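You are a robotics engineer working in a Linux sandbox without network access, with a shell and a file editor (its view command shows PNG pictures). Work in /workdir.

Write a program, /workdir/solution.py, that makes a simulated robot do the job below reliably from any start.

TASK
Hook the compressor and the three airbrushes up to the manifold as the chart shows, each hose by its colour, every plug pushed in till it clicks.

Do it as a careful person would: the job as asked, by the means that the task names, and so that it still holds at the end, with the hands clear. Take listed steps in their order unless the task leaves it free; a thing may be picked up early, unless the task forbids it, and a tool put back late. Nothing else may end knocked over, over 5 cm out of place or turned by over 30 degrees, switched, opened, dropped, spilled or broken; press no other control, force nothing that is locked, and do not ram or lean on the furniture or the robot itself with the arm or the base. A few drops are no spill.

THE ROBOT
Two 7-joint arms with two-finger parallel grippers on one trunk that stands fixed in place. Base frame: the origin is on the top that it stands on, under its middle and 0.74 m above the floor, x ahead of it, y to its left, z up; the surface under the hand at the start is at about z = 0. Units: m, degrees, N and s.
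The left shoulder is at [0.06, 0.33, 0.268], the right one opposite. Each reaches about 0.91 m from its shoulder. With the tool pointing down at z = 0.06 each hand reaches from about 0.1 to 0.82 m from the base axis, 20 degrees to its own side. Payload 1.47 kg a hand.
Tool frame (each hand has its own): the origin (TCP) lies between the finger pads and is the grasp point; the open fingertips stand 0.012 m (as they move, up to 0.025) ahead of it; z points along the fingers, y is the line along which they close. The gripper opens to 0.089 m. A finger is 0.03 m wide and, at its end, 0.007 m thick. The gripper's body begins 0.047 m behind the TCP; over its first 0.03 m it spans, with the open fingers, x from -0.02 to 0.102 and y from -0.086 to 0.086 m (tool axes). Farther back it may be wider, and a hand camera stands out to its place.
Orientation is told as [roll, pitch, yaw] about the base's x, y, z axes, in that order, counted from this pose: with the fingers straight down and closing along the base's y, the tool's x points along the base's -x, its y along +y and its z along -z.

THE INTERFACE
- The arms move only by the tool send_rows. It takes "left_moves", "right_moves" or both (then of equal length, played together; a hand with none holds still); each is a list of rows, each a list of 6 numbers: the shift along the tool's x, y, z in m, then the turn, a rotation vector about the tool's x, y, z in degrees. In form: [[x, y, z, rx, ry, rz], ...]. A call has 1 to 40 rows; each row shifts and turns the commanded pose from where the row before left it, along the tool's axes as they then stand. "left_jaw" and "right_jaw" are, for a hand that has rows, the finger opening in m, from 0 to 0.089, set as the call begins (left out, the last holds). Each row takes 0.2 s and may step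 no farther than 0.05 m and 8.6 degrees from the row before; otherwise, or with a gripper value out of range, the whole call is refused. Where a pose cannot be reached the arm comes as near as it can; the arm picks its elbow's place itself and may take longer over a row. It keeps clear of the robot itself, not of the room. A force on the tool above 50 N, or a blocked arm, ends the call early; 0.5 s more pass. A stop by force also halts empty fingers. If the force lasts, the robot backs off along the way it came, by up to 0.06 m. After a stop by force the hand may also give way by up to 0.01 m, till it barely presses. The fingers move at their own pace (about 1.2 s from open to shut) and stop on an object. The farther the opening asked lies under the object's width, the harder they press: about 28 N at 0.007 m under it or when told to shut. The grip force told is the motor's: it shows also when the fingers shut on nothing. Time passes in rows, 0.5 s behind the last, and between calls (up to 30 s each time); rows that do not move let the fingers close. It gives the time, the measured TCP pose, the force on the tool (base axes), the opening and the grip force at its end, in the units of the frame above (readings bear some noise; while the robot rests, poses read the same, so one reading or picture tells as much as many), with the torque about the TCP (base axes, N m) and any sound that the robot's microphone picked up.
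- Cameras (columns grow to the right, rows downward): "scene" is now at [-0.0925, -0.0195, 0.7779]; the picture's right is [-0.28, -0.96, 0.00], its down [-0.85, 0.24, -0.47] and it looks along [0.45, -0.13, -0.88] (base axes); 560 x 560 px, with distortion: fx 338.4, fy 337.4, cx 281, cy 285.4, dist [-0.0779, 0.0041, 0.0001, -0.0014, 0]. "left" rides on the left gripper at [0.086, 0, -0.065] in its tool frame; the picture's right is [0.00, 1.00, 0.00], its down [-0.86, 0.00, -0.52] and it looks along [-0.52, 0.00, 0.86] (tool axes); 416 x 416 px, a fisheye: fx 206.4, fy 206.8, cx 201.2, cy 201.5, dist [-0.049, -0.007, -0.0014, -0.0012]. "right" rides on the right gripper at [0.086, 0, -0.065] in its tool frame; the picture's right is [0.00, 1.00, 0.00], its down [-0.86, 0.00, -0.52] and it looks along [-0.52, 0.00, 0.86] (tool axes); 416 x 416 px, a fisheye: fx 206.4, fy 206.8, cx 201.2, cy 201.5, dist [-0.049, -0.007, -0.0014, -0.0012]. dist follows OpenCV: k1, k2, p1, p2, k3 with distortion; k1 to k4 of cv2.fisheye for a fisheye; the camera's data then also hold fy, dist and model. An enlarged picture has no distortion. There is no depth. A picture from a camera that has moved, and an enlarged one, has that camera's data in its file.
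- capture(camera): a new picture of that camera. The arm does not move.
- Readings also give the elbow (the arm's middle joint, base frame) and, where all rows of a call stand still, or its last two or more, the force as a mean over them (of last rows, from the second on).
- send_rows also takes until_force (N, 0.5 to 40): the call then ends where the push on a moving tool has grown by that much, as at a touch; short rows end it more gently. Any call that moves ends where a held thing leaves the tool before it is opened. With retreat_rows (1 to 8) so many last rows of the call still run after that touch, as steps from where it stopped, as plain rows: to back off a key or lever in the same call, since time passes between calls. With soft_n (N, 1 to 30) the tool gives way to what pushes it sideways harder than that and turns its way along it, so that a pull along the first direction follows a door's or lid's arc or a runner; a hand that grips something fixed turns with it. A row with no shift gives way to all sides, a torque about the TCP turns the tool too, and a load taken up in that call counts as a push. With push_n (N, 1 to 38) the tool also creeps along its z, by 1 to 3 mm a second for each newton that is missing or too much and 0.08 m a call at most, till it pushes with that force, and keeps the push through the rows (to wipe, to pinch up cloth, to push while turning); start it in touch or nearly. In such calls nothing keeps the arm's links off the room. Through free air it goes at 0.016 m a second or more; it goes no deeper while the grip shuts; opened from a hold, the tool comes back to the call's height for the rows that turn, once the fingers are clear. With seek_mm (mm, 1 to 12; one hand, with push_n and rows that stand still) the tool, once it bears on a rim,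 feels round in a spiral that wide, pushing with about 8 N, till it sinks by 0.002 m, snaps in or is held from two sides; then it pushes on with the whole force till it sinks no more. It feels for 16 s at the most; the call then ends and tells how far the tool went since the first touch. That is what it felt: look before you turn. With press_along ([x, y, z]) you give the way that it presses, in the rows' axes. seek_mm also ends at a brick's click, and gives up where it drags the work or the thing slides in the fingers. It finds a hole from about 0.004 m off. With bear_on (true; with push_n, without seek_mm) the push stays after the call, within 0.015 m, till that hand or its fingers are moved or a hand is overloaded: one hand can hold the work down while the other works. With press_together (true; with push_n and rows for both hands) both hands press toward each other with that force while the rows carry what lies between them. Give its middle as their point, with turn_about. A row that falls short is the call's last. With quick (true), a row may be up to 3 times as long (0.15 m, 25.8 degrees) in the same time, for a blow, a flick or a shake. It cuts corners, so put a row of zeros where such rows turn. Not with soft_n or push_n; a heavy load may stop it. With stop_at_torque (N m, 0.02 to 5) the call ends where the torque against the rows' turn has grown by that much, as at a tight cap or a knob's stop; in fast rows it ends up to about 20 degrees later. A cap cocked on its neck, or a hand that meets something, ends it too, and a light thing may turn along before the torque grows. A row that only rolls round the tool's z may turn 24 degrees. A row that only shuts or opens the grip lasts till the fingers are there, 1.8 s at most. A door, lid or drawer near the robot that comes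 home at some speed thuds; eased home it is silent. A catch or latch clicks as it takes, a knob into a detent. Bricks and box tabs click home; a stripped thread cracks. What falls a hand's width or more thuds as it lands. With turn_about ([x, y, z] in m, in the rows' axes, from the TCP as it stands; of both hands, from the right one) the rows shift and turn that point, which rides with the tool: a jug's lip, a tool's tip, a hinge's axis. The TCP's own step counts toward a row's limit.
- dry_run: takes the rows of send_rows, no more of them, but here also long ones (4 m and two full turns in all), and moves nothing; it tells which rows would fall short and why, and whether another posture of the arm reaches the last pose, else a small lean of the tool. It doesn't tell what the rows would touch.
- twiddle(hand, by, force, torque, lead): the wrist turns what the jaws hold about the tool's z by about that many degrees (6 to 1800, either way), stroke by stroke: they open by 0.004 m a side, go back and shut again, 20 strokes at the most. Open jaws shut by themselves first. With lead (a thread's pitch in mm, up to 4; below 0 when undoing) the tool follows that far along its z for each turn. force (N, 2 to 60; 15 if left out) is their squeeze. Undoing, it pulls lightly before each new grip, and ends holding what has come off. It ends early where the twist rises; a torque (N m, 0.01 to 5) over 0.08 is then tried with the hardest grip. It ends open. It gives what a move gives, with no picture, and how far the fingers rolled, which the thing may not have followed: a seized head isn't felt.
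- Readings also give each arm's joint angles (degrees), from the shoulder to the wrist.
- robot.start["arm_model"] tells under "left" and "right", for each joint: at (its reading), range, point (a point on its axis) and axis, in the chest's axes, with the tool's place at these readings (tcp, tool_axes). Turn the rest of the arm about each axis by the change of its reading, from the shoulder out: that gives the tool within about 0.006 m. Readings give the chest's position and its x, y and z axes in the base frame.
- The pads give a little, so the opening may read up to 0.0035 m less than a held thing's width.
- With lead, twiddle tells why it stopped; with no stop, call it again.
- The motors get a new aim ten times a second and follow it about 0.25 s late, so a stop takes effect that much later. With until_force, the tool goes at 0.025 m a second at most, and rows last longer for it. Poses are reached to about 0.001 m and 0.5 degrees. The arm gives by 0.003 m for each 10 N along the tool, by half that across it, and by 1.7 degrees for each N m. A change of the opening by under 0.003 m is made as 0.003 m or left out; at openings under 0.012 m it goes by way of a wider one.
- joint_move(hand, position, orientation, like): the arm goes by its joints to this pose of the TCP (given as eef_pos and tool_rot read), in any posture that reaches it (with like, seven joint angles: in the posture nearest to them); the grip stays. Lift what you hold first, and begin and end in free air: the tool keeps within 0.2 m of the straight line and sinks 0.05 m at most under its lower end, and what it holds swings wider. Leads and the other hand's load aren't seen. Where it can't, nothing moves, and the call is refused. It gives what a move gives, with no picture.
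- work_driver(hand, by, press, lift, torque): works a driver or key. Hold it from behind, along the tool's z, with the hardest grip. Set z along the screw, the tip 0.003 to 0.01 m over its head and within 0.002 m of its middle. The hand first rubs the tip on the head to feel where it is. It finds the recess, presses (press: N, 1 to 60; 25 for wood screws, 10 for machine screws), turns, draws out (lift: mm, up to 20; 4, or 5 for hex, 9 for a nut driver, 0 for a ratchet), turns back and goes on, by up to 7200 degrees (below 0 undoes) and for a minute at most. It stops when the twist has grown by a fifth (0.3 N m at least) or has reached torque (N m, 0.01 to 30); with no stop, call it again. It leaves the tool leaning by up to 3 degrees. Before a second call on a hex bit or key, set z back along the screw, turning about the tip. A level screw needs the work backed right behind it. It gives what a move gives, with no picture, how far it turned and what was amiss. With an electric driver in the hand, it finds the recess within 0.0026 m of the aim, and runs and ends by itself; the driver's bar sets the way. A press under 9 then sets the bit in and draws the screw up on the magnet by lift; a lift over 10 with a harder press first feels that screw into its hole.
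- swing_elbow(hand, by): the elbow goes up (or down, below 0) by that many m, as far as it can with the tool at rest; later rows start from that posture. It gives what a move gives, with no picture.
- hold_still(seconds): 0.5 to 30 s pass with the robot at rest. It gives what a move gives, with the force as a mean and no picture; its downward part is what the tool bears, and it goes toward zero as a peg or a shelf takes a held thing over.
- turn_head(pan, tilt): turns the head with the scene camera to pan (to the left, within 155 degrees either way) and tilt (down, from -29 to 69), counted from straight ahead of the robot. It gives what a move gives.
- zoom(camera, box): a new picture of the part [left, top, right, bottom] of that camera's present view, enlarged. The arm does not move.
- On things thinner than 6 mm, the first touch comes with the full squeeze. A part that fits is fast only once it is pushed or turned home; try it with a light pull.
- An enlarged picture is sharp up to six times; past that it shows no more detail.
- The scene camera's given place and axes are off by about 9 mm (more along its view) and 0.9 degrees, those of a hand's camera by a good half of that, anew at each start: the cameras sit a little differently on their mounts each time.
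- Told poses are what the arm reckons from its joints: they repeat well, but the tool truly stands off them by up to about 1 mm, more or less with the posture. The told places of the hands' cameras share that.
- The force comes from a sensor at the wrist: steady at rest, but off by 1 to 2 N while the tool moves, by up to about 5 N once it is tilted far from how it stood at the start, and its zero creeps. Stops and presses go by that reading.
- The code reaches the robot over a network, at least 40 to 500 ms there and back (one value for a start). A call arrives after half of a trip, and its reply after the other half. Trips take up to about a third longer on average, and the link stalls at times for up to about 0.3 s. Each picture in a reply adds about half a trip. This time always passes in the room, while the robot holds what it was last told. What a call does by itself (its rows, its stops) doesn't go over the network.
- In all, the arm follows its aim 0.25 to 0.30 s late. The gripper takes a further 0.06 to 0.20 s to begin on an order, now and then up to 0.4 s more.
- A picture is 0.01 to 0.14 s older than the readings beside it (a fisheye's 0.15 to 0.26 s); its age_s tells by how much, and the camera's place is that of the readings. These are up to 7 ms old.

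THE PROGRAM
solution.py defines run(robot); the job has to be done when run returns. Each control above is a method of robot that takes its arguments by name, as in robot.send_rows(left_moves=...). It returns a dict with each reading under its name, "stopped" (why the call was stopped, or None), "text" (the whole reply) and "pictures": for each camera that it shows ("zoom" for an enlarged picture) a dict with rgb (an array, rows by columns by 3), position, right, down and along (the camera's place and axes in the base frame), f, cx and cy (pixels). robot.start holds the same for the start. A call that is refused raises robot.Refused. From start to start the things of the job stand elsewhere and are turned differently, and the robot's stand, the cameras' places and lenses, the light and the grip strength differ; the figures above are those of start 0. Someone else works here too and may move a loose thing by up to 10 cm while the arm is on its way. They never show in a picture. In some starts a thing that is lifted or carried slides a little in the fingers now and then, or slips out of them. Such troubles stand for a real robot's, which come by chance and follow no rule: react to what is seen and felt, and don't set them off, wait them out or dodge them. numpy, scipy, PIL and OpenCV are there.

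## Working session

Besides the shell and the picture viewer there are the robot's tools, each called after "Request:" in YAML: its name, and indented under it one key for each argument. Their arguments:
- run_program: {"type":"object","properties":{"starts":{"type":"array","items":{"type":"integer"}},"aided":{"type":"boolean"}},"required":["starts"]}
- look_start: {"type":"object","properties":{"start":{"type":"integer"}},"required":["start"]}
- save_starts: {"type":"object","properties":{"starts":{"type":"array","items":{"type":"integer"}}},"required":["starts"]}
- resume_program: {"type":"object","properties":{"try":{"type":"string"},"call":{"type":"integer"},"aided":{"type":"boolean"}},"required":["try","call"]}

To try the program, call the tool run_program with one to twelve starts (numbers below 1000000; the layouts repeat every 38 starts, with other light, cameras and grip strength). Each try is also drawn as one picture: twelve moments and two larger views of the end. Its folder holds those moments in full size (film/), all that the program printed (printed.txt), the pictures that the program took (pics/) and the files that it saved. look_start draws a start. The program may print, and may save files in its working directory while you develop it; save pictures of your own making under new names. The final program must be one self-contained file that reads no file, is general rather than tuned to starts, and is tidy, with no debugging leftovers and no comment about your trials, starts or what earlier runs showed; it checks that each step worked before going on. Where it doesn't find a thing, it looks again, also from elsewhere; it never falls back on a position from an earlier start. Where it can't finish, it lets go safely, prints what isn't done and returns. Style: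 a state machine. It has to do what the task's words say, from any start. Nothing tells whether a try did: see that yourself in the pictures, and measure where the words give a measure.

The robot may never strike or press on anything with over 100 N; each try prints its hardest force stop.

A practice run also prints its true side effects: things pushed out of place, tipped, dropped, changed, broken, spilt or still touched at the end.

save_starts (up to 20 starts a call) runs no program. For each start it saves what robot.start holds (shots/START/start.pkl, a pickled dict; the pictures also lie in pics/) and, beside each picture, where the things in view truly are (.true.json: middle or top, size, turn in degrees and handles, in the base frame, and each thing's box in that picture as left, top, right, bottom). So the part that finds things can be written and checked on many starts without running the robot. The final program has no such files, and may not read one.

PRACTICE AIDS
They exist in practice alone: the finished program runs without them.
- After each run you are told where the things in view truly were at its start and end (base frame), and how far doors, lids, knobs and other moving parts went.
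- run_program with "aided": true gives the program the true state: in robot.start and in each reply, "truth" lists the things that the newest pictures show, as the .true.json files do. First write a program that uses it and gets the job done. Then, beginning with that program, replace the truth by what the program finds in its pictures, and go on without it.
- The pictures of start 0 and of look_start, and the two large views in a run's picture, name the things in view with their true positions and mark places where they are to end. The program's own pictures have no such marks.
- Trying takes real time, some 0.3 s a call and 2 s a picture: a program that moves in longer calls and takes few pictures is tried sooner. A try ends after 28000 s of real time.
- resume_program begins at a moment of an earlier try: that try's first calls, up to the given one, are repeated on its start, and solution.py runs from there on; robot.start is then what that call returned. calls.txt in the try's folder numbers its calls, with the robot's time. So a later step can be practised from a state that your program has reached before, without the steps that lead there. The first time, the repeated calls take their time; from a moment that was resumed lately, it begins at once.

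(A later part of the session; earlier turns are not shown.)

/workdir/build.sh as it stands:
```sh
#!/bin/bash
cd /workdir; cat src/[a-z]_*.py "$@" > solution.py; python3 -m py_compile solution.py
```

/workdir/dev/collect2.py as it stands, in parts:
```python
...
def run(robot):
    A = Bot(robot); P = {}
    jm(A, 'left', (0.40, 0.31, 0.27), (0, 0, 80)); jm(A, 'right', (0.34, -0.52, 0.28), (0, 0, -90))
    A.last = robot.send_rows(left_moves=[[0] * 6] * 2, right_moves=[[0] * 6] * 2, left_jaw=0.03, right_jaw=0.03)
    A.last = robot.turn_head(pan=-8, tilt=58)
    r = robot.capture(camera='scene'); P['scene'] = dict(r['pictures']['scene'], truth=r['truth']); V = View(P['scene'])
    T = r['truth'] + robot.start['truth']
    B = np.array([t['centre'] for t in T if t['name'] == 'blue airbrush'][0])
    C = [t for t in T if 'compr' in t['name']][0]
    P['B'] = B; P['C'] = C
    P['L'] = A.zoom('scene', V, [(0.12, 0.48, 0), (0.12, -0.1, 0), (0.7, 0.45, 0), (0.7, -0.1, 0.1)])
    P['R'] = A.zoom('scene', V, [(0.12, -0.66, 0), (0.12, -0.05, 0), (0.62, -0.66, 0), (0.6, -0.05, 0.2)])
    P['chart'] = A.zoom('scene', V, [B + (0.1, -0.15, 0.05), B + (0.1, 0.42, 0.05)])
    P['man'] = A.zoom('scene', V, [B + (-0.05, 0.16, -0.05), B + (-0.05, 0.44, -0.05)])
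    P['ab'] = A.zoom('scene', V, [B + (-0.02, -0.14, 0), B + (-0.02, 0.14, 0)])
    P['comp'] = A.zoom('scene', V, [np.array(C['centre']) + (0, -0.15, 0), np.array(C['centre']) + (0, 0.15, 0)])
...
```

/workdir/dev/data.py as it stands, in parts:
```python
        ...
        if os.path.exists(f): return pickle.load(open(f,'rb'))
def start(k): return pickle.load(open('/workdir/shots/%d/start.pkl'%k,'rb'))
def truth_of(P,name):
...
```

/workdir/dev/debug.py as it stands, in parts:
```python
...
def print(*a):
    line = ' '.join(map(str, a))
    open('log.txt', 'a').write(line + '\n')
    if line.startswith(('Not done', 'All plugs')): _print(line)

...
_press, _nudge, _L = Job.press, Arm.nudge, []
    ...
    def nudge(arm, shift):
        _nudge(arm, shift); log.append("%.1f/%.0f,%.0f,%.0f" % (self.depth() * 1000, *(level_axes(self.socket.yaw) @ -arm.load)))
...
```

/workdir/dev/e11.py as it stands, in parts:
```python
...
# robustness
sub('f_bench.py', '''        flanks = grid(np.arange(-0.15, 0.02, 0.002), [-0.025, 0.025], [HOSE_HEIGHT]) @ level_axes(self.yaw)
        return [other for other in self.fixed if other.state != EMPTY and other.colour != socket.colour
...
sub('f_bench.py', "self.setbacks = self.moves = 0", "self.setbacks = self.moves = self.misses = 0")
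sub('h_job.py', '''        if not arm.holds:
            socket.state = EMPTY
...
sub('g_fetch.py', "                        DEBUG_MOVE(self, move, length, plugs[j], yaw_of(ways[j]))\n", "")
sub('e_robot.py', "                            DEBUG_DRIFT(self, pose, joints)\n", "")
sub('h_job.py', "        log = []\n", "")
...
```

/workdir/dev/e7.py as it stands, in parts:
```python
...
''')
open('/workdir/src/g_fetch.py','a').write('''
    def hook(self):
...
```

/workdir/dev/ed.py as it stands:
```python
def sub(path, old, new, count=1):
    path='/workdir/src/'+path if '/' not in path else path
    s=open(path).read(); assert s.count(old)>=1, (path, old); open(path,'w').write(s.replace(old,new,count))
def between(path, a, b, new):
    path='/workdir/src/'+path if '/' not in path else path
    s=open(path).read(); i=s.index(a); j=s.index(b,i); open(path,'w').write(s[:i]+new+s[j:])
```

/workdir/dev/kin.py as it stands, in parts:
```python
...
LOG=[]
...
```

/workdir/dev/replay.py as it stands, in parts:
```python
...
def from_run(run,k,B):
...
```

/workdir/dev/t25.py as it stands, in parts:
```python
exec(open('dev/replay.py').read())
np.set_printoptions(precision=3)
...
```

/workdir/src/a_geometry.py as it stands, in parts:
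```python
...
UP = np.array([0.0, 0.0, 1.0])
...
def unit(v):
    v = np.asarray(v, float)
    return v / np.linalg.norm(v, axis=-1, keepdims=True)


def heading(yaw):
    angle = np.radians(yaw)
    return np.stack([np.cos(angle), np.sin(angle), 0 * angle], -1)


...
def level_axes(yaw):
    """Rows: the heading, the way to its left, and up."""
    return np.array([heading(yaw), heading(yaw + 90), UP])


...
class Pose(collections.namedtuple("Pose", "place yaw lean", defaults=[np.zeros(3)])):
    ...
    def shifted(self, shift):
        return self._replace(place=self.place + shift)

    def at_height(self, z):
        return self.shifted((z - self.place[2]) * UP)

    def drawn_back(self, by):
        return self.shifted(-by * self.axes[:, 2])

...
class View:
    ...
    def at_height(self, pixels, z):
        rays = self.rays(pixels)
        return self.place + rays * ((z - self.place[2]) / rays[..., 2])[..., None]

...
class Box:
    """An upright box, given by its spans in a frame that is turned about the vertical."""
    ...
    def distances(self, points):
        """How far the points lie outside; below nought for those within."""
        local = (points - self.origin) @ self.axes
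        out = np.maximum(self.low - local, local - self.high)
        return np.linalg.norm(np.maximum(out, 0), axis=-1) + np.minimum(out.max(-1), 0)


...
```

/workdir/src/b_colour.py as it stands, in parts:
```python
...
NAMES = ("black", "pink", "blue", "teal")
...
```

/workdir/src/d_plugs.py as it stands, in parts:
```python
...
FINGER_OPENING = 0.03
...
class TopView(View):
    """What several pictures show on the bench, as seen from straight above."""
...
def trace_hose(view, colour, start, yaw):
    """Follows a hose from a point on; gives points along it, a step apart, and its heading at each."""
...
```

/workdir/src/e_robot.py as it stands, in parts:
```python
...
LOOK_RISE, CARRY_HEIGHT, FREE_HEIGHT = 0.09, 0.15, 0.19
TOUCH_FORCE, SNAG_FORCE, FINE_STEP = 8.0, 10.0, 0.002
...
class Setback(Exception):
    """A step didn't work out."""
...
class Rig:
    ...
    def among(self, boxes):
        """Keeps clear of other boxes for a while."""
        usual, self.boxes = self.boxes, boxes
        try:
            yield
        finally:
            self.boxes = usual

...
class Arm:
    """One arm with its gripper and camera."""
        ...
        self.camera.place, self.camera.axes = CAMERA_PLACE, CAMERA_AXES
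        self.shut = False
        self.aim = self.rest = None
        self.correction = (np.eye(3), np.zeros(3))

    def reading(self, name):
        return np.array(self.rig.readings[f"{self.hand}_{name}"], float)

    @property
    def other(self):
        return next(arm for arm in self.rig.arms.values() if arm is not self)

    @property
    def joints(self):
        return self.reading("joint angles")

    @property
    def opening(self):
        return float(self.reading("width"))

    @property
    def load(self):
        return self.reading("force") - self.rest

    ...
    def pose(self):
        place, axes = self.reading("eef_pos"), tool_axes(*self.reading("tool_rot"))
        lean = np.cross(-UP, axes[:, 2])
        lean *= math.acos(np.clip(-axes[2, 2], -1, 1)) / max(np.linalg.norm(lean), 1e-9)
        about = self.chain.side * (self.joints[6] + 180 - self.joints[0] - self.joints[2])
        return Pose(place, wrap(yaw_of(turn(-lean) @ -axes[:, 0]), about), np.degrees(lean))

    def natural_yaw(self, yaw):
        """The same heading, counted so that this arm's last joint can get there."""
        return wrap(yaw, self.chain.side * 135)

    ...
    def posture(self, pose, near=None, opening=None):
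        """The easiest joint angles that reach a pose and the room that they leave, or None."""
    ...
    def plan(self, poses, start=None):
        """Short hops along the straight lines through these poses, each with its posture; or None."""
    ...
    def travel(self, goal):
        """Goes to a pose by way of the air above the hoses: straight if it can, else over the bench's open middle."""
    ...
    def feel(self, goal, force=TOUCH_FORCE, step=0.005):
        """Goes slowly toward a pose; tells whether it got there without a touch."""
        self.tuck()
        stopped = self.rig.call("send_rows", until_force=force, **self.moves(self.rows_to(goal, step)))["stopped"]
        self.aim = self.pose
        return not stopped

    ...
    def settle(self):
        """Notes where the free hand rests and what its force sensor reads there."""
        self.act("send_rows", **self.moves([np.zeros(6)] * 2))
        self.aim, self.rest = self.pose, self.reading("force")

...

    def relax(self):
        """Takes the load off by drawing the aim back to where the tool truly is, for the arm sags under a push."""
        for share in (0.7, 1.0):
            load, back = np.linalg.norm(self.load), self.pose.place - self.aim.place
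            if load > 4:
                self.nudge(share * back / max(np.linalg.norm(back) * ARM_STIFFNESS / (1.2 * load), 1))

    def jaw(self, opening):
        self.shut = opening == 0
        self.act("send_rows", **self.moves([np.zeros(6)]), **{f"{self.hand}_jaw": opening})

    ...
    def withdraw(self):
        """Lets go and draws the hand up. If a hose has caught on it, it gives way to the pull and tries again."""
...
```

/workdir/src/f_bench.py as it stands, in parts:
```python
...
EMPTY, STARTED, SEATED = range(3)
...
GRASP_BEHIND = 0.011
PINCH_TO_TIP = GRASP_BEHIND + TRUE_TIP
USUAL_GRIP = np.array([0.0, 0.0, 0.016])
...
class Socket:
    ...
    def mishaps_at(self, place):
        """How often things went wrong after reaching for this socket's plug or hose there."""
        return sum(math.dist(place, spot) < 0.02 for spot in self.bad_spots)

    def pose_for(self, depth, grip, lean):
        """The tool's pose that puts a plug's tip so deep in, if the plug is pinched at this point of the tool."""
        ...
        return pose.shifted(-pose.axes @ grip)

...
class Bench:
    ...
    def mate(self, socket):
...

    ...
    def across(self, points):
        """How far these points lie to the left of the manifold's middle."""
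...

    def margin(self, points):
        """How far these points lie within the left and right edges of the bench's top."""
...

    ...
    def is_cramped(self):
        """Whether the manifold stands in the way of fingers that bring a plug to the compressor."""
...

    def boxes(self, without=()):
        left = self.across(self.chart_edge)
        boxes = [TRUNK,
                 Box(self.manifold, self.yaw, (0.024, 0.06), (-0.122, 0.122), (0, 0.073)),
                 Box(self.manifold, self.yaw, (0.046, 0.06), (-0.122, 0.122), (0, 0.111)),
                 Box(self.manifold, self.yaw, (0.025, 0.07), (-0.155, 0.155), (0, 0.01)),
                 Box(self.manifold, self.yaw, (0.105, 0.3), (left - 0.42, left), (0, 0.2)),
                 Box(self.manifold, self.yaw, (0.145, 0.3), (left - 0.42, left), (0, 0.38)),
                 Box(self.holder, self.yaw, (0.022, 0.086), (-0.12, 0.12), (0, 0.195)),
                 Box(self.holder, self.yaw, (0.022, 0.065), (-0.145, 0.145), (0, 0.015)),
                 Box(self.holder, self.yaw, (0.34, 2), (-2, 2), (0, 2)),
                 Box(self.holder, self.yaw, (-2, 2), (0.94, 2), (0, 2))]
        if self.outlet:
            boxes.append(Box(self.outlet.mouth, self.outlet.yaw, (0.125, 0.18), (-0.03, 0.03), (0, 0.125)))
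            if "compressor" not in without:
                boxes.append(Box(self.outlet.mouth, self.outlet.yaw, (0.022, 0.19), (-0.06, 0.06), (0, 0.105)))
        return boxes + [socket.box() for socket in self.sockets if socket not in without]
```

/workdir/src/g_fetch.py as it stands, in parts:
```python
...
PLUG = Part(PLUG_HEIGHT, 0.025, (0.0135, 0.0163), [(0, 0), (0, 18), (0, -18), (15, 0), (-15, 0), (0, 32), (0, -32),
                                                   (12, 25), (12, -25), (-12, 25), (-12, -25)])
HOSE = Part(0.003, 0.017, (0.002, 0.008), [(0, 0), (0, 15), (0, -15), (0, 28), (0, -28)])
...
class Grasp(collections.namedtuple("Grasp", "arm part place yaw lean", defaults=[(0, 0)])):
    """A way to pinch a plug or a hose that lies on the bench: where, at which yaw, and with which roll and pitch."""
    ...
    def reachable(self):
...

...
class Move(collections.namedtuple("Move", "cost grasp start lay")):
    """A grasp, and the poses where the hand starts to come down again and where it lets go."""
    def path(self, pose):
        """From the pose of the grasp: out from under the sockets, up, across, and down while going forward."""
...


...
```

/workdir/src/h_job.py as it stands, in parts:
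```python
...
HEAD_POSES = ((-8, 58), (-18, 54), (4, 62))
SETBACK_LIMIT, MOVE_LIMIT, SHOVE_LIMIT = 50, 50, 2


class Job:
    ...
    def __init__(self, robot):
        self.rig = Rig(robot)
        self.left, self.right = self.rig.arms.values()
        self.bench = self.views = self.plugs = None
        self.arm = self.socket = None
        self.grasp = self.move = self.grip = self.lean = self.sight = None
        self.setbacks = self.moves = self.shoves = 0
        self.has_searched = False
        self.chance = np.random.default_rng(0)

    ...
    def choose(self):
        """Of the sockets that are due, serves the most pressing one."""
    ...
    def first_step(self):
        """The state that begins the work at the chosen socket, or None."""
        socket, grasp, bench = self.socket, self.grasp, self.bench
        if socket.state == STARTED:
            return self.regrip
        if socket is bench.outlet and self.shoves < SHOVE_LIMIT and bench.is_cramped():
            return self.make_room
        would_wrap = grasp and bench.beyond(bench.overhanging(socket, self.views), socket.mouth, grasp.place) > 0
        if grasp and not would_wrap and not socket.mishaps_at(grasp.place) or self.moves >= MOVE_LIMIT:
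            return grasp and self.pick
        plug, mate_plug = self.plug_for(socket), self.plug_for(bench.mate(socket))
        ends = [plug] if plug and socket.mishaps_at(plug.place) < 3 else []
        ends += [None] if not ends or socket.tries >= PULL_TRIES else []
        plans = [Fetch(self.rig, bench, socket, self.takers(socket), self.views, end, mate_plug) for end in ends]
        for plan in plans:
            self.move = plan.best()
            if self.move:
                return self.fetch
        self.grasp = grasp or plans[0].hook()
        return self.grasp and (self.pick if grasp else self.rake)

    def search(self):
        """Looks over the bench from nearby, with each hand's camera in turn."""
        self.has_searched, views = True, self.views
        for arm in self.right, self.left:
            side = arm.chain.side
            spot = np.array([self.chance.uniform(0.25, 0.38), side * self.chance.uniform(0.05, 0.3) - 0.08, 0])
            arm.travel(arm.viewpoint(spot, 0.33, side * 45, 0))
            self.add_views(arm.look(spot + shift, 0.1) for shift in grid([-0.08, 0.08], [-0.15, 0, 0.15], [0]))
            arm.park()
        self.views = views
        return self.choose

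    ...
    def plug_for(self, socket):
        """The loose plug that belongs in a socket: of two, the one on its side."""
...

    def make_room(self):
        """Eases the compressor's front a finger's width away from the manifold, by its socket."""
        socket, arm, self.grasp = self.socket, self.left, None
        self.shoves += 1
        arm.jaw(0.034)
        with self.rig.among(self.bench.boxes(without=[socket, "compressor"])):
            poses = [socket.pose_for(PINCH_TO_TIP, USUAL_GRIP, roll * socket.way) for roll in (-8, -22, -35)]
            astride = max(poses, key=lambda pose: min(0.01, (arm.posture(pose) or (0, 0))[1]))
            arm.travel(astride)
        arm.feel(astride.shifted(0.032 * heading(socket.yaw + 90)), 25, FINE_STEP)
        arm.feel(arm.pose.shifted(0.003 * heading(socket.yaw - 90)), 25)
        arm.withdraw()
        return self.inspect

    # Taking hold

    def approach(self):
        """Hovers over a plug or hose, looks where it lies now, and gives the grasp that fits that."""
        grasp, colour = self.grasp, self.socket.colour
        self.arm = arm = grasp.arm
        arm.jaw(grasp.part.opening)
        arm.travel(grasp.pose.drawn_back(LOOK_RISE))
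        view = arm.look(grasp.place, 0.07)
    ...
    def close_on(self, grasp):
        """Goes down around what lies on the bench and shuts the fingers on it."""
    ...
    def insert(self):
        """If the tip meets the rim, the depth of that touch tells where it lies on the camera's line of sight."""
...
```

View /workdir/runs/046_start25/pics/145_zoom.png

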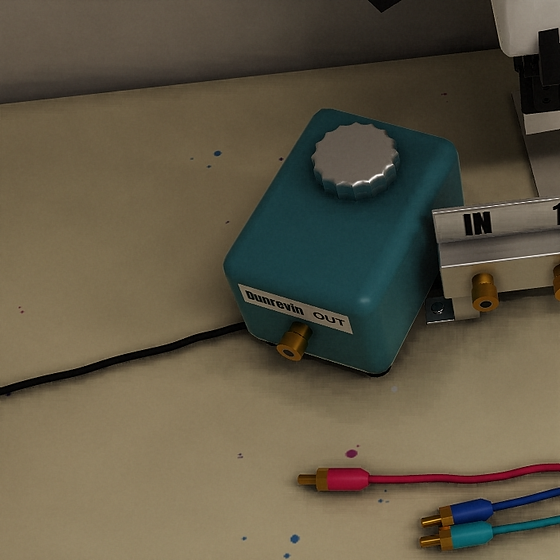

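```bash
cd /workdir && cat > /tmp/e1.py <<'E'
import sys; sys.path.insert(0,'dev')
from ed import *
sub('f_bench.py','''    def boxes(self, without=()):
''','''    @property
    def compressor(self):
        return Box(self.outlet.mouth, self.outlet.yaw, (0.022, 0.19), (-0.06, 0.06), (0, 0.105))

    def boxes(self, without=()):
''')
sub('f_bench.py','''            if "compressor" not in without:
                boxes.append(Box(self.outlet.mouth, self.outlet.yaw, (0.022, 0.19), (-0.06, 0.06), (0, 0.105)))
''','''            boxes += [] if "compressor" in without else [self.compressor]
''')
sub('e_robot.py','''    def relax(self):
''','''    def haul(self, shift, force):
        """Drags a heavy thing by short nudges till the tool has come so far, or till it takes this force."""
        start, way = self.pose.place, unit(shift)
        for _ in range(30):
            if (self.pose.place - start - shift) @ way > -0.001 or -self.load @ way > force:
                break
            self.nudge(0.004 * way)

    def relax(self):
''')
s=open('src/g_fetch.py').read()
s+='''

def pinned_hose(bench, views, plug):
    """Points and headings along a hose from its plug to where it runs under the compressor; None if it doesn't."""
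    points, yaws = trace_hose(TopView(views, []), plug.colour, plug.place, plug.yaw + 180)
    under = np.flatnonzero(bench.compressor.distances(points + 0.06 * heading(yaws) + 0.05 * UP)[:45] < -0.025)
    return (points[:under[0] + 1], yaws[:under[0] + 1]) if len(under) else None


def drawing_move(rig, bench, socket, plug, points, yaws):
    """A pull that draws more of a pinned hose out and leaves the other hand room at the compressor, or None."""
    spots = [(HOSE, points[i], yaws[i]) for i in range(7, len(points), 2)]
    spots += [(PLUG, plug.place - GRASP_BEHIND * heading(plug.yaw), plug.yaw)]
    spots.sort(key=lambda spot: abs(math.dist(spot[1], bench.outlet.mouth) - 0.16) + socket.mishaps_at(spot[1]))
    side = np.sign(bench.across(plug.place) - bench.across(bench.outlet.mouth))
    for (part, place, yaw), arm, flip in itertools.product(spots[:6], rig.arms.values(), (0, 180)):
        grasps = (Grasp(arm, part, place, arm.natural_yaw(yaw + flip), lean) for lean in part.leans)
        for grasp in filter(Grasp.reachable, grasps):
            for stroke, bearing in itertools.product((0.24, 0.2, 0.15, 0.1), (135, 120, 150, 105)):
                lay = grasp._replace(place=place + stroke * heading(bench.yaw + side * bearing))
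                start = lay.pose.shifted(0.02 * UP)
                if bench.margin(lay.place) > 0.04 and lay.reachable() and arm.plan([start], grasp.pose):
                    return Move(0.0, grasp, start, lay.pose)
    return None
'''
open('src/g_fetch.py','w').write(s)
sub('h_job.py','''SETBACK_LIMIT, MOVE_LIMIT, SHOVE_LIMIT = 50, 50, 2
''','''SETBACK_LIMIT, MOVE_LIMIT = 50, 50
SHOVE, SHOVE_LIMIT, TIP_UP, HAUL_FORCE, DRAW_FORCE = 0.02, 0.035, np.array([0.02, 0.0, 0.04]), 30.0, 15.0
''')
sub('h_job.py','''        self.setbacks = self.moves = self.shoves = 0
''','''        self.setbacks = self.moves = self.shoved = 0
''')
sub('h_job.py','''self.shoves < SHOVE_LIMIT and bench.is_cramped():
            return self.make_room
''','''self.shoved < SHOVE_LIMIT and bench.is_cramped():
            return self.make_room
        if self.plans_to_draw():
            return self.draw_out
''')
sub('h_job.py','''    def search(self):
''','''    def plans_to_draw(self):
        """Whether the chosen socket's hose runs under the compressor; if so, plans a pull at its longer end."""
        ends = [(end, self.plug_for(end)) for end in (self.socket, self.bench.mate(self.socket))]
        if self.moves >= MOVE_LIMIT or any(end.state != EMPTY for end, _ in ends):
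            return False
        pinned = [(end, plug, pinned_hose(self.bench, self.views, plug)) for end, plug in ends if plug]
        for end, plug, hose in sorted((one for one in pinned if one[2]), key=lambda one: -len(one[2][0])):
            self.move = drawing_move(self.rig, self.bench, end, plug, *hose)
            if self.move:
                self.socket = end
                return True
        return False

    def search(self):
''')
between('h_job.py','''    def make_room(self):''','''    # Taking hold''','''    # Getting the compressor out of the way

    @contextlib.contextmanager
    def holding_outlet(self, arm):
        """Keeps a hand shut on the compressor's socket for a while; it lets go once it bears no load."""
        socket = self.bench.outlet
        arm.jaw(FINGER_OPENING)
        with self.rig.among(self.bench.boxes(without=[socket, "compressor"])):
            poses = [socket.pose_for(PINCH_TO_TIP, 0.4 * USUAL_GRIP, roll * socket.way) for roll in (0, 15, -15, 30, -30)]
            arm.travel(max(poses, key=lambda pose: min(0.01, (arm.posture(pose) or (0, -1))[1])))
        arm.settle()
        arm.jaw(0)
        try:
            if arm.opening < PLUG.widths[0]:
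                raise Setback("the fingers didn't close on the compressor's socket")
            yield
        finally:
            arm.relax()
            arm.jaw(FINGER_OPENING)
            arm.withdraw()

    def make_room(self):
        """Eases the compressor's front a finger's width away from the manifold."""
        arm, self.grasp = self.left, None
        self.shoved += SHOVE / 4
        with self.holding_outlet(arm):
            start = arm.pose.place
            arm.haul(SHOVE * heading(self.socket.yaw + 90), HAUL_FORCE)
            self.shoved += math.dist(start, arm.pose.place)
        return self.inspect

    def draw_out(self):
        """Pulls at a hose that runs under the compressor. If it catches, the other hand tips the compressor up."""
        self.moves += 1
        self.grasp = self.move.grasp
        self.close_on(self.approach())
        arm, other = self.arm, self.arm.other
        if not arm.feel(self.move.start, DRAW_FORCE, FINE_STEP * 2):
            arm.feel(arm.pose.shifted(0.01 * unit(self.grasp.place - self.move.lay.place)), 2 * DRAW_FORCE)
            with self.holding_outlet(other):
                level = other.pose.place
                try:
                    other.haul(TIP_UP @ level_axes(self.bench.outlet.yaw), HAUL_FORCE)
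                    arm.feel(self.move.start, DRAW_FORCE, FINE_STEP * 2)
                finally:
                    other.haul(level - other.pose.place, TOUCH_FORCE / 2)
        arm.feel(arm.pose.at_height(self.move.lay.place[2] + 0.004))
        arm.withdraw()
        self.socket.moves += 1
        return self.inspect

''')
E
python3 /tmp/e1.py && ./build.sh dev/debug.py && cat dev/mock.py && cat > dev/t_pin.py <<'E'
exec(open('dev/replay.py').read())
import glob,time
np.set_printoptions(precision=3)
seen=set()
for d in sorted(glob.glob('runs/0[2-4]*'),reverse=True):
    run=os.path.basename(d); k=int(run.split('start')[1]); lay=k%38
    if lay in seen or k>25 and not os.path.exists('shots/%d'%k): continue
    try:
        t=json.load(open('shots/%d/pics/000_scene.true.json'%k))['things']
        B=[x for x in t if x['name']=='blue airbrush'][0]['centre']
        job=from_run(run,k,B)
    except Exception as e: print(run,'skip',repr(e)[:50]); continue
    seen.add(lay); out=[]
    for p in job.plugs:
        pts,yaws=trace_hose(TopView(job.views,[]),p.colour,p.place,p.yaw+180)
        dd=job.bench.compressor.distances(pts+0.06*heading(yaws)+0.05*UP)[:45]
        if dd.min()<0.01: out.append('%s %s n%d min%.3f@%d'%(NAMES[p.colour],p.place[:2],len(pts),dd.min(),dd.argmin()))
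    print(run,len(job.plugs),out)
print(sorted(seen))
E
python3 dev/t_pin.py
```

```text
import sys, time; sys.path.insert(0,'dev')
exec(open('dev/t_geo.py').read().split("if __name__=='__main__':\n  ims=[]\n  for k in (0,1,6,16)")[0])
_p=print; exec(open('dev/debug.py').read()); print=_p
np.set_printoptions(precision=2,suppress=True)
from multiprocessing import Pool
class R: pass
def put(rig,h,p,j=None,w=.03):
    a=rig.arms[h]; j=a.chain.postures(p.place,p.yaw,p.axes)[0][1] if j is None else j
    rig.readings.update({h+'_eef_pos':p.place,h+'_tool_rot':tool_angles(p.axes),h+'_joint angles':j,h+'_width':w})
def mock(k):
    P=load(k); F=scene_fix(P); B=P['B']; C=P['C']; yaw=C['yaw']+90; S=np.array(C['centre'])-.095*heading(yaw); S[2]=.055
    r=R(); r.start=start(k); job=Job(r); rig=job.rig; rig.scene=View(P['scene'])
    tm=np.array([[B[0]-.043,B[1]+d,.055] for d in (.39,.33,.27,.21)]); ta=np.array([[B[0]-.043,B[1]+d,.093] for d in (.085,0,-.085)])
    job.bench=b=Bench(tm,ta,[TEAL,PINK,BLUE],[PINK,BLUE,TEAL],tm[0]+[.1,.03,0]); b.outlet=Socket('compressor',S,yaw,BLACK,'left',1); rig.boxes=b.boxes()
    for h in rig.arms: put(rig,h,PARKS[h])
    job.views,job.plugs=[],[]; job.add_views([View(P[n]).moved(*F) for n in 'LR'])
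    return job
046_start25 7 ['black [0.465 0.22 ] n22 min-0.029@4']
044_start23 skip IndexError('list index out of range')
042_start24 7 []
042_start23 8 []
042_start22 8 []
042_start21 7 []
042_start20 6 []
038_start9 7 []
038_start19 7 []
038_start14 7 []
038_start13 8 []
038_start12 6 []
038_start0 7 []
032_start7 7 []
032_start5 7 []
032_start3 7 []
032_start11 7 []
032_start1 7 []
031_start8 7 []
031_start16 7 []
031_start15 7 []
031_start10 6 []
030_start18 7 []
030_start17 7 []
029_start6 skip IndexError('list index out of range')
028_start4 skip FileNotFoundError(2, 'No such file or directory')
027_start4 skip IndexError('list index out of range')
026_start6 7 []
026_start4 8 []
026_start2 skip IndexError('list index out of range')
[0, 1, 3, 4, 5, 6, 7, 8, 9, 10, 11, 12, 13, 14, 15, 16, 17, 18, 19, 20, 21, 22, 23, 24, 25]
```

```bash
cd /workdir && cat > /tmp/e2.py <<'E'
import sys; sys.path.insert(0,'dev')
from ed import *
between('g_fetch.py','def pinned_hose','def drawing_move','''def pinned_hose(bench, views, plug, depth):
    """Points and headings along a hose from its plug to where it heads so deep under the compressor, or None."""
    points, yaws = trace_hose(TopView(views, []), plug.colour, plug.place, plug.yaw + 180)
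    under = np.flatnonzero(bench.compressor.distances(points + 0.06 * heading(yaws) + 0.05 * UP)[:45] < -depth)
    return (points[:under[0] + 1], yaws[:under[0] + 1]) if len(under) else None


''')
sub('h_job.py','''        pinned = [(end, plug, pinned_hose(self.bench, self.views, plug)) for end, plug in ends if plug]
''','''        depth = 0.025 * all(plug for _, plug in ends)
        pinned = [(end, plug, pinned_hose(self.bench, self.views, plug, depth)) for end, plug in ends if plug]
''')
E
python3 /tmp/e2.py && cat >> dev/debug.py <<'E'

_haul = Arm.haul
def _haul_logged(self, shift, force):
    log = []; p0 = self.pose.place
    def nudge(arm, s):
        _nudge(arm, s); log.append("%s/%s" % (((arm.pose.place - p0) * 1000).round().astype(int), arm.load.round().astype(int)))
    old = Arm.nudge; Arm.nudge = nudge
    try: return _haul(self, shift, force)
    finally: Arm.nudge = old; print("    haul", self.hand, round(self.opening, 4), *log)
Arm.haul = _haul_logged
_dm = drawing_move
def drawing_move(*a):
    m = _dm(*a)
    if m: g = m.grasp; print('  draw %s %s lean%s at %s %.0f to %s' % (g.arm.hand, 'plug' if g.part is PLUG else 'hose', g.lean, g.place[:2].round(3), g.yaw, m.lay.place[:2].round(3)))
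    else: print('  no draw')
    return m
E
./build.sh dev/debug.py && cat > dev/t25.py <<'E'
exec(open('dev/replay.py').read())
job=from_run('042_start25',25,(.468,-.405)); b=job.bench
print(job.choose().__name__, job.socket.name)
job.left.thing=.015
job.approach=lambda: (setattr(job,'arm',job.grasp.arm),job.arm.travel(job.grasp.pose.drawn_back(LOOK_RISE)),job.grasp)[2]
job.close_on(job.approach()); print(LOG); LOG.clear()
job.right.thing=.018
with job.holding_outlet(job.right): print(job.right.pose, job.right.posture(job.right.pose.shifted(TIP_UP@level_axes(b.outlet.yaw))))
print(LOG)
job=from_run('042_start23',23,(.518,-.355)); job.left.thing=.018; LOG.clear()
with job.holding_outlet(job.left): print(job.left.pose)
print(LOG)
E
python3 dev/t25.py
```

```text
  draw left plug lean(0, 32) at [0.47 0.21] 92 to [0.34 0.28]
draw_out compressorTraceback (most recent call last):
  File "/workdir/dev/t25.py", line 6, in <module>
    job.close_on(job.approach()); print(LOG); LOG.clear()
                 ~~~~~~~~~~~~^^
  File "/workdir/dev/t25.py", line 5, in <lambda>
    job.approach=lambda: (setattr(job,'arm',job.grasp.arm),job.arm.travel(job.grasp.pose.drawn_back(LOOK_RISE)),job.grasp)[2]
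                                            ^^^^^^^^^^^^^
AttributeError: 'NoneType' object has no attribute 'arm'
```

```bash
cd /workdir && cat > /tmp/e3.py <<'E'
import sys; sys.path.insert(0,'dev')
from ed import *
s=open('src/g_fetch.py').read()
i=s.index('    for (part, place, yaw), arm, flip in itertools.product(spots[:6]')
s=s[:i]+'''    for part, place, yaw in spots[:6]:
        ways = itertools.product(part.leans, rig.arms.values(), (0, 180))
        grasps = [Grasp(arm, part, place, arm.natural_yaw(yaw + flip), lean) for lean, arm, flip in ways]
        grasps = list(itertools.islice(filter(Grasp.reachable, grasps), 3))
        for stroke, bearing, grasp in itertools.product((0.24, 0.2, 0.15, 0.1), (135, 120, 150, 105), grasps):
            lay = grasp._replace(place=place + stroke * heading(bench.yaw + side * bearing))
            start = lay.pose.shifted(0.02 * UP)
            if bench.margin(lay.place) > 0.04 and lay.reachable() and grasp.arm.plan([start], grasp.pose):
                return Move(0.0, grasp, start, lay.pose)
    return None
'''
open('src/g_fetch.py','w').write(s)
E
python3 /tmp/e3.py; ./build.sh dev/debug.py; sed -i 's/^job.left.thing=.015/job.left.thing=.015; job.grasp=job.move.grasp/' dev/t25.py; time python3 dev/t25.py
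```

```text
  draw left plug lean(0, -18) at [0.47 0.21] 272 to [0.3  0.38]
draw_out compressor
['l=[0.33 0.33 0.28]', 'l=[0.38 0.3  0.25]', 'l=[0.42 0.28 0.22]', 'l=[0.46 0.26 0.19]', 'l>[0.47 0.23 0.11]', 'l>[0.47 0.22 0.08]', 'l>[0.47 0.21 0.03]']
Pose(place=array([0.4 , 0.13, 0.06]), yaw=np.float64(-27.99993842431755), lean=array([13.24, -7.04,  0.  ])) None
['r=[ 0.34 -0.37  0.26]', 'r=[ 0.36 -0.21  0.24]', 'r=[ 0.37 -0.06  0.22]', 'r=[0.39 0.1  0.19]', 'r>[0.4  0.13 0.06]', 'r>[0.4  0.11 0.12]', 'r>[0.4  0.11 0.28]']
Pose(place=array([0.54, 0.1 , 0.06]), yaw=np.float64(22.22974347210439), lean=array([-27.77, -11.35,   0.  ]))
['l=[0.4  0.26 0.25]', 'l=[0.52 0.17 0.19]', 'l>[0.54 0.1  0.06]', 'l>[0.53 0.13 0.11]', 'l>[0.53 0.13 0.28]']
real	0m3.548s
user	0m3.822s
sys	0m0.177s
```

Request:
run_program:
  starts: [25,23]

```text
start 25: the program ran to its end; ended at 417 s after 353 calls; force stops 0; side effects: none; picture: runs/047_start25/film.png
truly, at the start (base frame, m): black hose plug middle [0.465, 0.223, 0.007], turned 3.0 degrees; black hose plug middle [0.491, -0.221, 0.007], turned -2.0 degrees; pink airbrush hose middle [0.322, -0.187, 0.006]; pink hose plug middle [0.324, 0.107, 0.007], turned -8.0 degrees; pink hose plug middle [0.397, -0.469, 0.007], turned 27.0 degrees; blue airbrush hose middle [0.301, -0.274, 0.004]; blue hose plug middle [0.284, 0.023, 0.007], turned 6.0 degrees; blue hose plug middle [0.301, -0.572, 0.007], turned 0.0 degrees; teal airbrush hose middle [0.268, -0.318, 0.003]; teal hose plug middle [0.268, 0.025, 0.007], turned 2.0 degrees; teal hose plug middle [0.264, -0.661, 0.007], turned -1.0 degrees; teal airbrush middle [0.468, -0.49, 0.103], turned -90.0 degrees; blue airbrush middle [0.468, -0.405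, 0.103], turned -90.0 degrees; pink airbrush middle [0.468, -0.32, 0.103], turned -90.0 degrees; hook-up chart middle [0.627, -0.265, 0.188], turned -86.0 degrees; bench compressor middle [0.488, 0.084, 0.061], turned -118.0 degrees
truly, at the end (base frame, m): black airbrush hose middle [0.346, 0.266, 0.004]; black hose plug middle [0.233, 0.457, 0.007], turned 25.0 degrees; black hose plug middle [0.404, 0.073, 0.011], turned 126.0 degrees; pink airbrush hose middle [0.322, -0.187, 0.006]; pink hose plug middle [0.324, 0.107, 0.007], turned -8.0 degrees; pink hose plug middle [0.397, -0.469, 0.007], turned 27.0 degrees; blue airbrush hose middle [0.301, -0.274, 0.004]; blue hose plug middle [0.284, 0.023, 0.007], turned 6.0 degrees; blue hose plug middle [0.301, -0.572, 0.007], turned 0.0 degrees; teal airbrush hose middle [0.268, -0.318, 0.003]; teal hose plug middle [0.268, 0.025, 0.007], turned 2.0 degrees; teal hose plug middle [0.264, -0.661, 0.007], turned -1.0 degrees; teal airbrush middle [0.468, -0.49, 0.103], turned -90.0 degrees; blue airbrush middle [0.468, -0.405, 0.103], turned -90.0 degrees; pink airbrush middle [0.468, -0.32, 0.103], turned -90.0 degrees; bench compressor middle [0.483, 0.114, 0.061], turned -136.0 degrees
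Not done: the plug at manifold IN, the plug at port 3, the plug at port 2, the plug at port 1, the plug at pink airbrush, the plug at blue airbrush, the plug at teal airbrush, the plug at compressor

start 23: the program ran to its end; ended at 1138 s after 606 calls; force stops 0; side effects: none; picture: runs/047_start23/film.png
truly, at the start (base frame, m): black airbrush hose middle [0.4, 0.043, 0.005]; black hose plug middle [0.348, 0.26, 0.007], turned 13.0 degrees; black hose plug middle [0.457, -0.172, 0.007], turned 14.0 degrees; pink airbrush hose middle [0.37, -0.017, 0.004]; pink hose plug middle [0.398, 0.279, 0.007], turned -1.0 degrees; pink hose plug middle [0.326, -0.31, 0.008], turned -23.0 degrees; blue airbrush hose middle [0.311, -0.254, 0.004]; blue hose plug middle [0.316, 0.043, 0.007], turned 0.0 degrees; blue hose plug middle [0.305, -0.552, 0.007], turned -1.0 degrees; teal airbrush hose middle [0.35, -0.22, 0.003]; teal hose plug middle [0.318, 0.122, 0.007], turned 9.0 degrees; teal hose plug middle [0.379, -0.561, 0.007], turned 5.0 degrees; pink airbrush middle [0.518, -0.27, 0.103], turned -90.0 degrees; blue airbrush middle [0.518, -0.355, 0.103], turned -90.0 degrees; teal airbrush middle [0.518, -0.44, 0.103], turned -90.0 degrees; hook-up chart middle [0.651, -0.214, 0.188], turned -90.0 degrees
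truly, at the end (base frame, m): black airbrush hose middle [0.381, 0.081, 0.034]; black hose plug middle [0.524, 0.114, 0.055], turned 105.0 degrees; black hose plug middle [0.464, 0.035, 0.055], turned -89.0 degrees; pink airbrush hose middle [0.316, -0.176, 0.038]; pink hose plug middle [0.464, -0.085, 0.055], turned -88.0 degrees; pink hose plug middle [0.464, -0.27, 0.093], turned 93.0 degrees; blue airbrush hose middle [0.316, -0.249, 0.042]; blue hose plug middle [0.464, -0.145, 0.055], turned -88.0 degrees; blue hose plug middle [0.464, -0.355, 0.093], turned 90.0 degrees; teal airbrush hose middle [0.32, -0.234, 0.038]; teal hose plug middle [0.464, -0.025, 0.055], turned -90.0 degrees; teal hose plug middle [0.464, -0.44, 0.093], turned -90.0 degrees; teal airbrush middle [0.518, -0.44, 0.103], turned -90.0 degrees; blue airbrush middle [0.518, -0.355, 0.103], turned -90.0 degrees; pink airbrush middle [0.518, -0.27, 0.103], turned -90.0 degrees
All plugs have clicked in.
```

```bash
cd /workdir; cat runs/047_start23/log.txt | cut -c1-600 | head -30; echo; cut -c1-700 runs/047_start25/log.txt | head -40; ls runs/047_start25/pics | grep png | tr '\n' ' '
```

```text
  fetch manifold IN [ 0.454 -0.17 ] -74: right hose lean(0, 0) at [ 0.434 -0.068] -71 to [ 0.269 -0.023] -108 h0.10 c0.19 over0 t40
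    push -7.3/-0,-0,0 -1.6/0,-0,0 1.8/3,1,-1 1.9/10,4,-6 2.0/14,4,-7 6.1/7,1,-2 8.5/6,-0,0 9.3/11,0,-2 9.6/12,1,-3 9.8/13,1,-2 9.9/14,1,-0 9.9/14,1,-0 10.2/16,1,-1 []
    push 11.2/23,3,-4 15.5/24,1,-2 ['snap']
manifold IN: the black plug is in
    haul left 0.0189 [-1  1  0]/[ 5 -5  0] [-2  3  0]/[ 4 -5  0] [-4  7  0]/[ 4 -6  0] [-6 10  0]/[ 4 -6  0] [-8 13  0]/[ 3 -7  0] [-9 16  0]/[ 4 -8  0] [-11  19   0]/[ 4 -8  0]
    push -7.0/0,-0,0 -1.3/0,-0,-0 3.7/0,-0,0 5.8/5,-1,-3 9.2/6,-1,-3 10.2/9,-1,-3 10.5/11,-0,-3 11.1/14,-1,-2 11.2/14,-0,-2 11.2/13,1,-0 11.4/15,-1,-1 []
    push 11.6/16,0,-0 11.6/16,0,-0 11.7/18,-1,-1 []
    push 9.8/14,4,-4 10.9/23,5,-6 13.0/17,1,-1 15.1/26,4,-4 ['snap']
compressor: the black plug is in
  fetch port 3 [0.315 0.045] 88: right hose lean(0, 0) at [ 0.318 -0.027] -93 to [ 0.288 -0.102] -88 h0.10 c0.11 over0 t404
    push -6.8/0,0,0 -1.6/0,-0,0 3.4/0,0,0 6.0/4,-2,-2 7.2/8,-2,-2 10.3/6,-1,-0 10.8/10,-2,-2 11.2/12,-2,-1 11.2/12,-0,-1 12.1/15,-3,-2 []
    push 13.0/20,-4,-3 16.8/20,-0,0 ['snap']
port 3: the blue plug is in
  fetch port 2 [0.399 0.278] 89: left hose lean(0, 0) at [0.362 0.002] 74 to [ 0.167 -0.133] 137 h0.10 c0.65 over2 t539
  fetch port 2 [0.162 0.133] 69: left plug lean(15, 0) at [0.158 0.123] 69 to [0.209 0.094] 108 h0.11 c0.10 over0 t603
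    push -6.6/0,0,-0 -1.2/0,0,0 3.0/0,0,-0 6.1/4,-1,-2 9.3/6,-1,-3 10.0/9,-1,-3 10.9/11,-2,-2 11.2/13,-1,-2 11.5/14,-1,-1 11.8/13,0,-0 11.9/15,-1,-1 []
    push 16.4/16,-1,-0 ['snap']
port 2: the pink plug is in
  fetch port 1 [0.32  0.122] 103: left hose lean(0, 0) at [0.335 0.003] 96 to [ 0.2   -0.057] 110 h0.10 c0.47 over3 t732
    push -6.4/0,-0,-0 -2.1/0,0,-0 3.3/0,-0,0 6.0/6,-3,-3 6.8/9,-1,-2 7.4/11,-1,-2 10.3/8,-0,-0 10.8/13,-2,-2 10.7/13,-0,-0 10.8/15,-1,-1 []
    push 12.1/23,-3,-5 12.2/22,-2,-2 16.9/24,-1,-1 ['snap']
port 1: the teal plug is in
  fetch pink airbrush [ 0.339 -0.396] -59: right hose lean(0, 0) at [ 0.294 -0.321] -57 to [ 0.339 -0.276] -54 h0.10 c0.23 over0 t878
    push -7.0/0,-0,0 -2.1/0,-0,0 3.6/0,-0,0 6.0/5,1,-2 9.6/4,-0,0 10.9/12,1,-4 11.1/13,1,-3 11.4/14,0,-2 11.4/12,-2,0 11.4/15,-0,-1 []
    push 16.6/15,0,-1 ['snap']
pink airbrush: the pink plug is in
    push -7.3/0,0,0 -2.1/0,0,0 3.1/0,0,0 6.3/7,0,-3 9.6/4,0,0 10.4/12,-0,-4 10.9/14,1,-4 11.0/12,-0,-1 11.1/15,-1,-2 []
    push 15.7/15,0,0 ['snap']
blue airbrush: the blue plug is in
    push -6.7/0,-0,0 -1.3/0,-0,0 3.5/0,0,0 6.9/6,-0,-1 9.7/6,1,-0 11.0/12,-0,-4 11.4/14,1,-3 11.5/13,-1,-1 11.8/16,0,-2 []

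  draw left plug lean(0, -18) at [0.461 0.207] 272 to [0.29  0.373]
    haul right 0.0183 [-1 -1  0]/[ 0  4 -2] [-1 -3  1]/[-1  4 -7] [-2 -5  1]/[-2  4 -9] [-1 -6  4]/[ -4   4 -10] [ 0 -6  7]/[-6  3 -9] [ 1 -7 11]/[-6  3 -9] [ 3 -8 15]/[-7  4 -8] [ 4 -9 19]/[-7  3 -8] [ 5 -9 22]/[-6  2 -7] [  7 -10  26]/[-8  2 -7] [  9 -11  30]/[-8  1 -7] [ 10 -12  34]/[-8  2 -6] [ 12 -13  38]/[-7  3 -6] [ 14 -14  41]/[-6  2 -7]
    haul right 0.0183 [-2  1 -4]/[-8  1 -6] [-3  2 -7]/[-7  2 -6] [ -5   4 -11]/[-6  2 -6] [ -6   5 -15]/[-7  2 -7] [ -7   6 -18]/[-7  2 -7] [ -8   7 -22]/[-7  3 -7] [ -9   9 -26]/[-7  3 -8] [-10  10 -30]/[-7  3 -8] [-12  10 -33]/[-6  3 -8] [-12  11 -37]/[-7  2 -8] [-13  12 -40]/[-6  1 -7] [-13  12 -40]/[-6 -2 -2] [-13  12 -40]/[-8 -7  5] [-13  13 -40]/[ -9 -10  10]
  draw left hose lean(0, 15) at [0.324 0.231] 288 to [0.296 0.329]
   [send_rows 238] stopped in row 15 (right hand): the force on the tool changed by as much as was asked; the commanded pose now  []
draw_out: the right hand was held up on its way, or lost its load
   [send_rows 265] stopped in row 15 (right hand): the force on the tool changed by as much as was asked (hand on the other arm); []
  no draw
  fetch manifold IN [0.405 0.068] -107: left hose lean(0, 0) at [0.36  0.246] 125 to [0.15  0.096] 73 h0.10 c0.32 over0 t290
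   [send_rows 318] stopped in row 6 (left hand): the force on the tool changed by as much as was asked; the commanded pose now li []
fetch: the left hand was held up on its way, or lost its load
   [send_rows 321] stopped in row 5 (left hand): the force on the tool changed by as much as was asked; the commanded pose now li []
inspect: the compressor isn't in sight
inspect: the compressor isn't in sight
inspect: the compressor isn't in sight
inspect: the compressor isn't in sight
inspect: the compressor isn't in sight
inspect: the compressor isn't in sight
inspect: the compressor isn't in sight
inspect: the compressor isn't in sight
inspect: the compressor isn't in sight
inspect: the compressor isn't in sight
inspect: the compressor isn't in sight
inspect: the compressor isn't in sight
inspect: the compressor isn't in sight
inspect: the compressor isn't in sight
inspect: the compressor isn't in sight
inspect: the compressor isn't in sight
inspect: the compressor isn't in sight
inspect: the compressor isn't in sight
inspect: the compressor isn't in sight
inspect: the compressor isn't in sight
inspect: the compressor isn't in sight
inspect: the compressor isn't in sight
inspect: the compressor isn't in sight
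inspect: the compressor isn't in sight
inspect: the compressor isn't in sight
inspect: the compressor isn't in sight
inspect: the compressor isn't in sight
inspect: the compressor isn't in sight
000_left.png 000_right.png 000_scene.png 005_zoom.png 016_zoom.png 021_scene.png 022_zoom.png 023_zoom.png 024_zoom.png 025_zoom.png 032_zoom.png 033_zoom.png 034_zoom.png 035_zoom.png 045_zoom.png 046_zoom.png 047_zoom.png 051_zoom.png 052_zoom.png 053_scene.png 054_zoom.png 055_zoom.png 056_zoom.png 057_zoom.png 058_zoom.png 059_zoom.png 060_zoom.png 061_zoom.png 062_zoom.png 063_zoom.png 073_zoom.png 148_scene.png 149_zoom.png 150_zoom.png 151_zoom.png 152_zoom.png 153_zoom.png 154_zoom.png 155_zoom.png 156_zoom.png 157_zoom.png 158_zoom.png 159_zoom.png 160_zoom.png 170_zoom.png 209_scene.png 210_zoom.png 211_zoom.png 212_zoom.png 213_zoom.png 214_zoom.png 215_zoom.png 216_zoom.png 217_zoom.png 218_zoom.png 219_zoom.png 220_zoom.png 221_zoom.png 227_zoom.png 245_scene.png 246_zoom.png 247_zoom.png 248_scene.png 249_zoom.png 250_zoom.png 251_scene.png 252_zoom.png 253_zoom.png 254_scene.png 255_zoom.png 256_zoom.png 257_scene.png 258_zoom.png 259_zoom.png 260_scene.png 261_zoom.png 262_zoom.png 263_scene.png 264_zoom.png 265_zoom.png 266_scene.png 267_zoom.png 268_zoom.png 269_scene.png 270_zoom.png 271_zoom.png 272_scene.png 273_zoom.png 274_zoom.png 275_scene.png 276_zoom.png 277_zoom.png 278_scene.png 279_zoom.png 280_zoom.png 281_scene.png 282_zoom.png 283_zoom.png 284_scene.png 285_zoom.png 286_zoom.png 287_scene.png 288_zoom.png 289_zoom.png 290_scene.png 291_zoom.png 292_zoom.png 293_scene.png 294_zoom.png 295_zoom.png 296_scene.png 297_zoom.png 298_zoom.png 299_scene.png 300_zoom.png 301_zoom.png 302_scene.png 303_zoom.png 304_zoom.png 305_scene.png 306_zoom.png 307_zoom.png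 308_scene.png 309_zoom.png 310_zoom.png 311_scene.png 312_zoom.png 313_zoom.png 314_scene.png 315_zoom.png 316_zoom.png 317_scene.png 318_zoom.png 319_zoom.png 320_scene.png 321_zoom.png 322_zoom.png 323_scene.png 324_zoom.png 325_zoom.png 326_scene.png 327_zoom.png 328_zoom.png 329_scene.png 330_zoom.png 331_zoom.png 332_scene.png 333_zoom.png 334_zoom.png 335_scene.png 336_zoom.png 337_zoom.png 338_scene.png 339_zoom.png 340_zoom.png 341_scene.png 342_zoom.png 343_zoom.png 344_scene.png 345_zoom.png 346_zoom.png 347_scene.png 348_zoom.png 349_zoom.png 350_scene.png 351_zoom.png 352_zoom.png 353_scene.png 354_zoom.png 355_zoom.png 356_scene.png 357_zoom.png 358_zoom.png 359_scene.png 360_zoom.png 361_zoom.png 362_scene.png 363_zoom.png 364_zoom.png 365_scene.png 366_zoom.png 367_zoom.png 368_scene.png 369_zoom.png 370_zoom.png 371_scene.png 372_zoom.png 373_zoom.png 374_scene.png 375_zoom.png 376_zoom.png 377_scene.png 378_zoom.png 379_zoom.png 380_scene.png 381_zoom.png 382_zoom.png 383_scene.png 384_zoom.png 385_zoom.png 386_scene.png 387_zoom.png 388_zoom.png 
```

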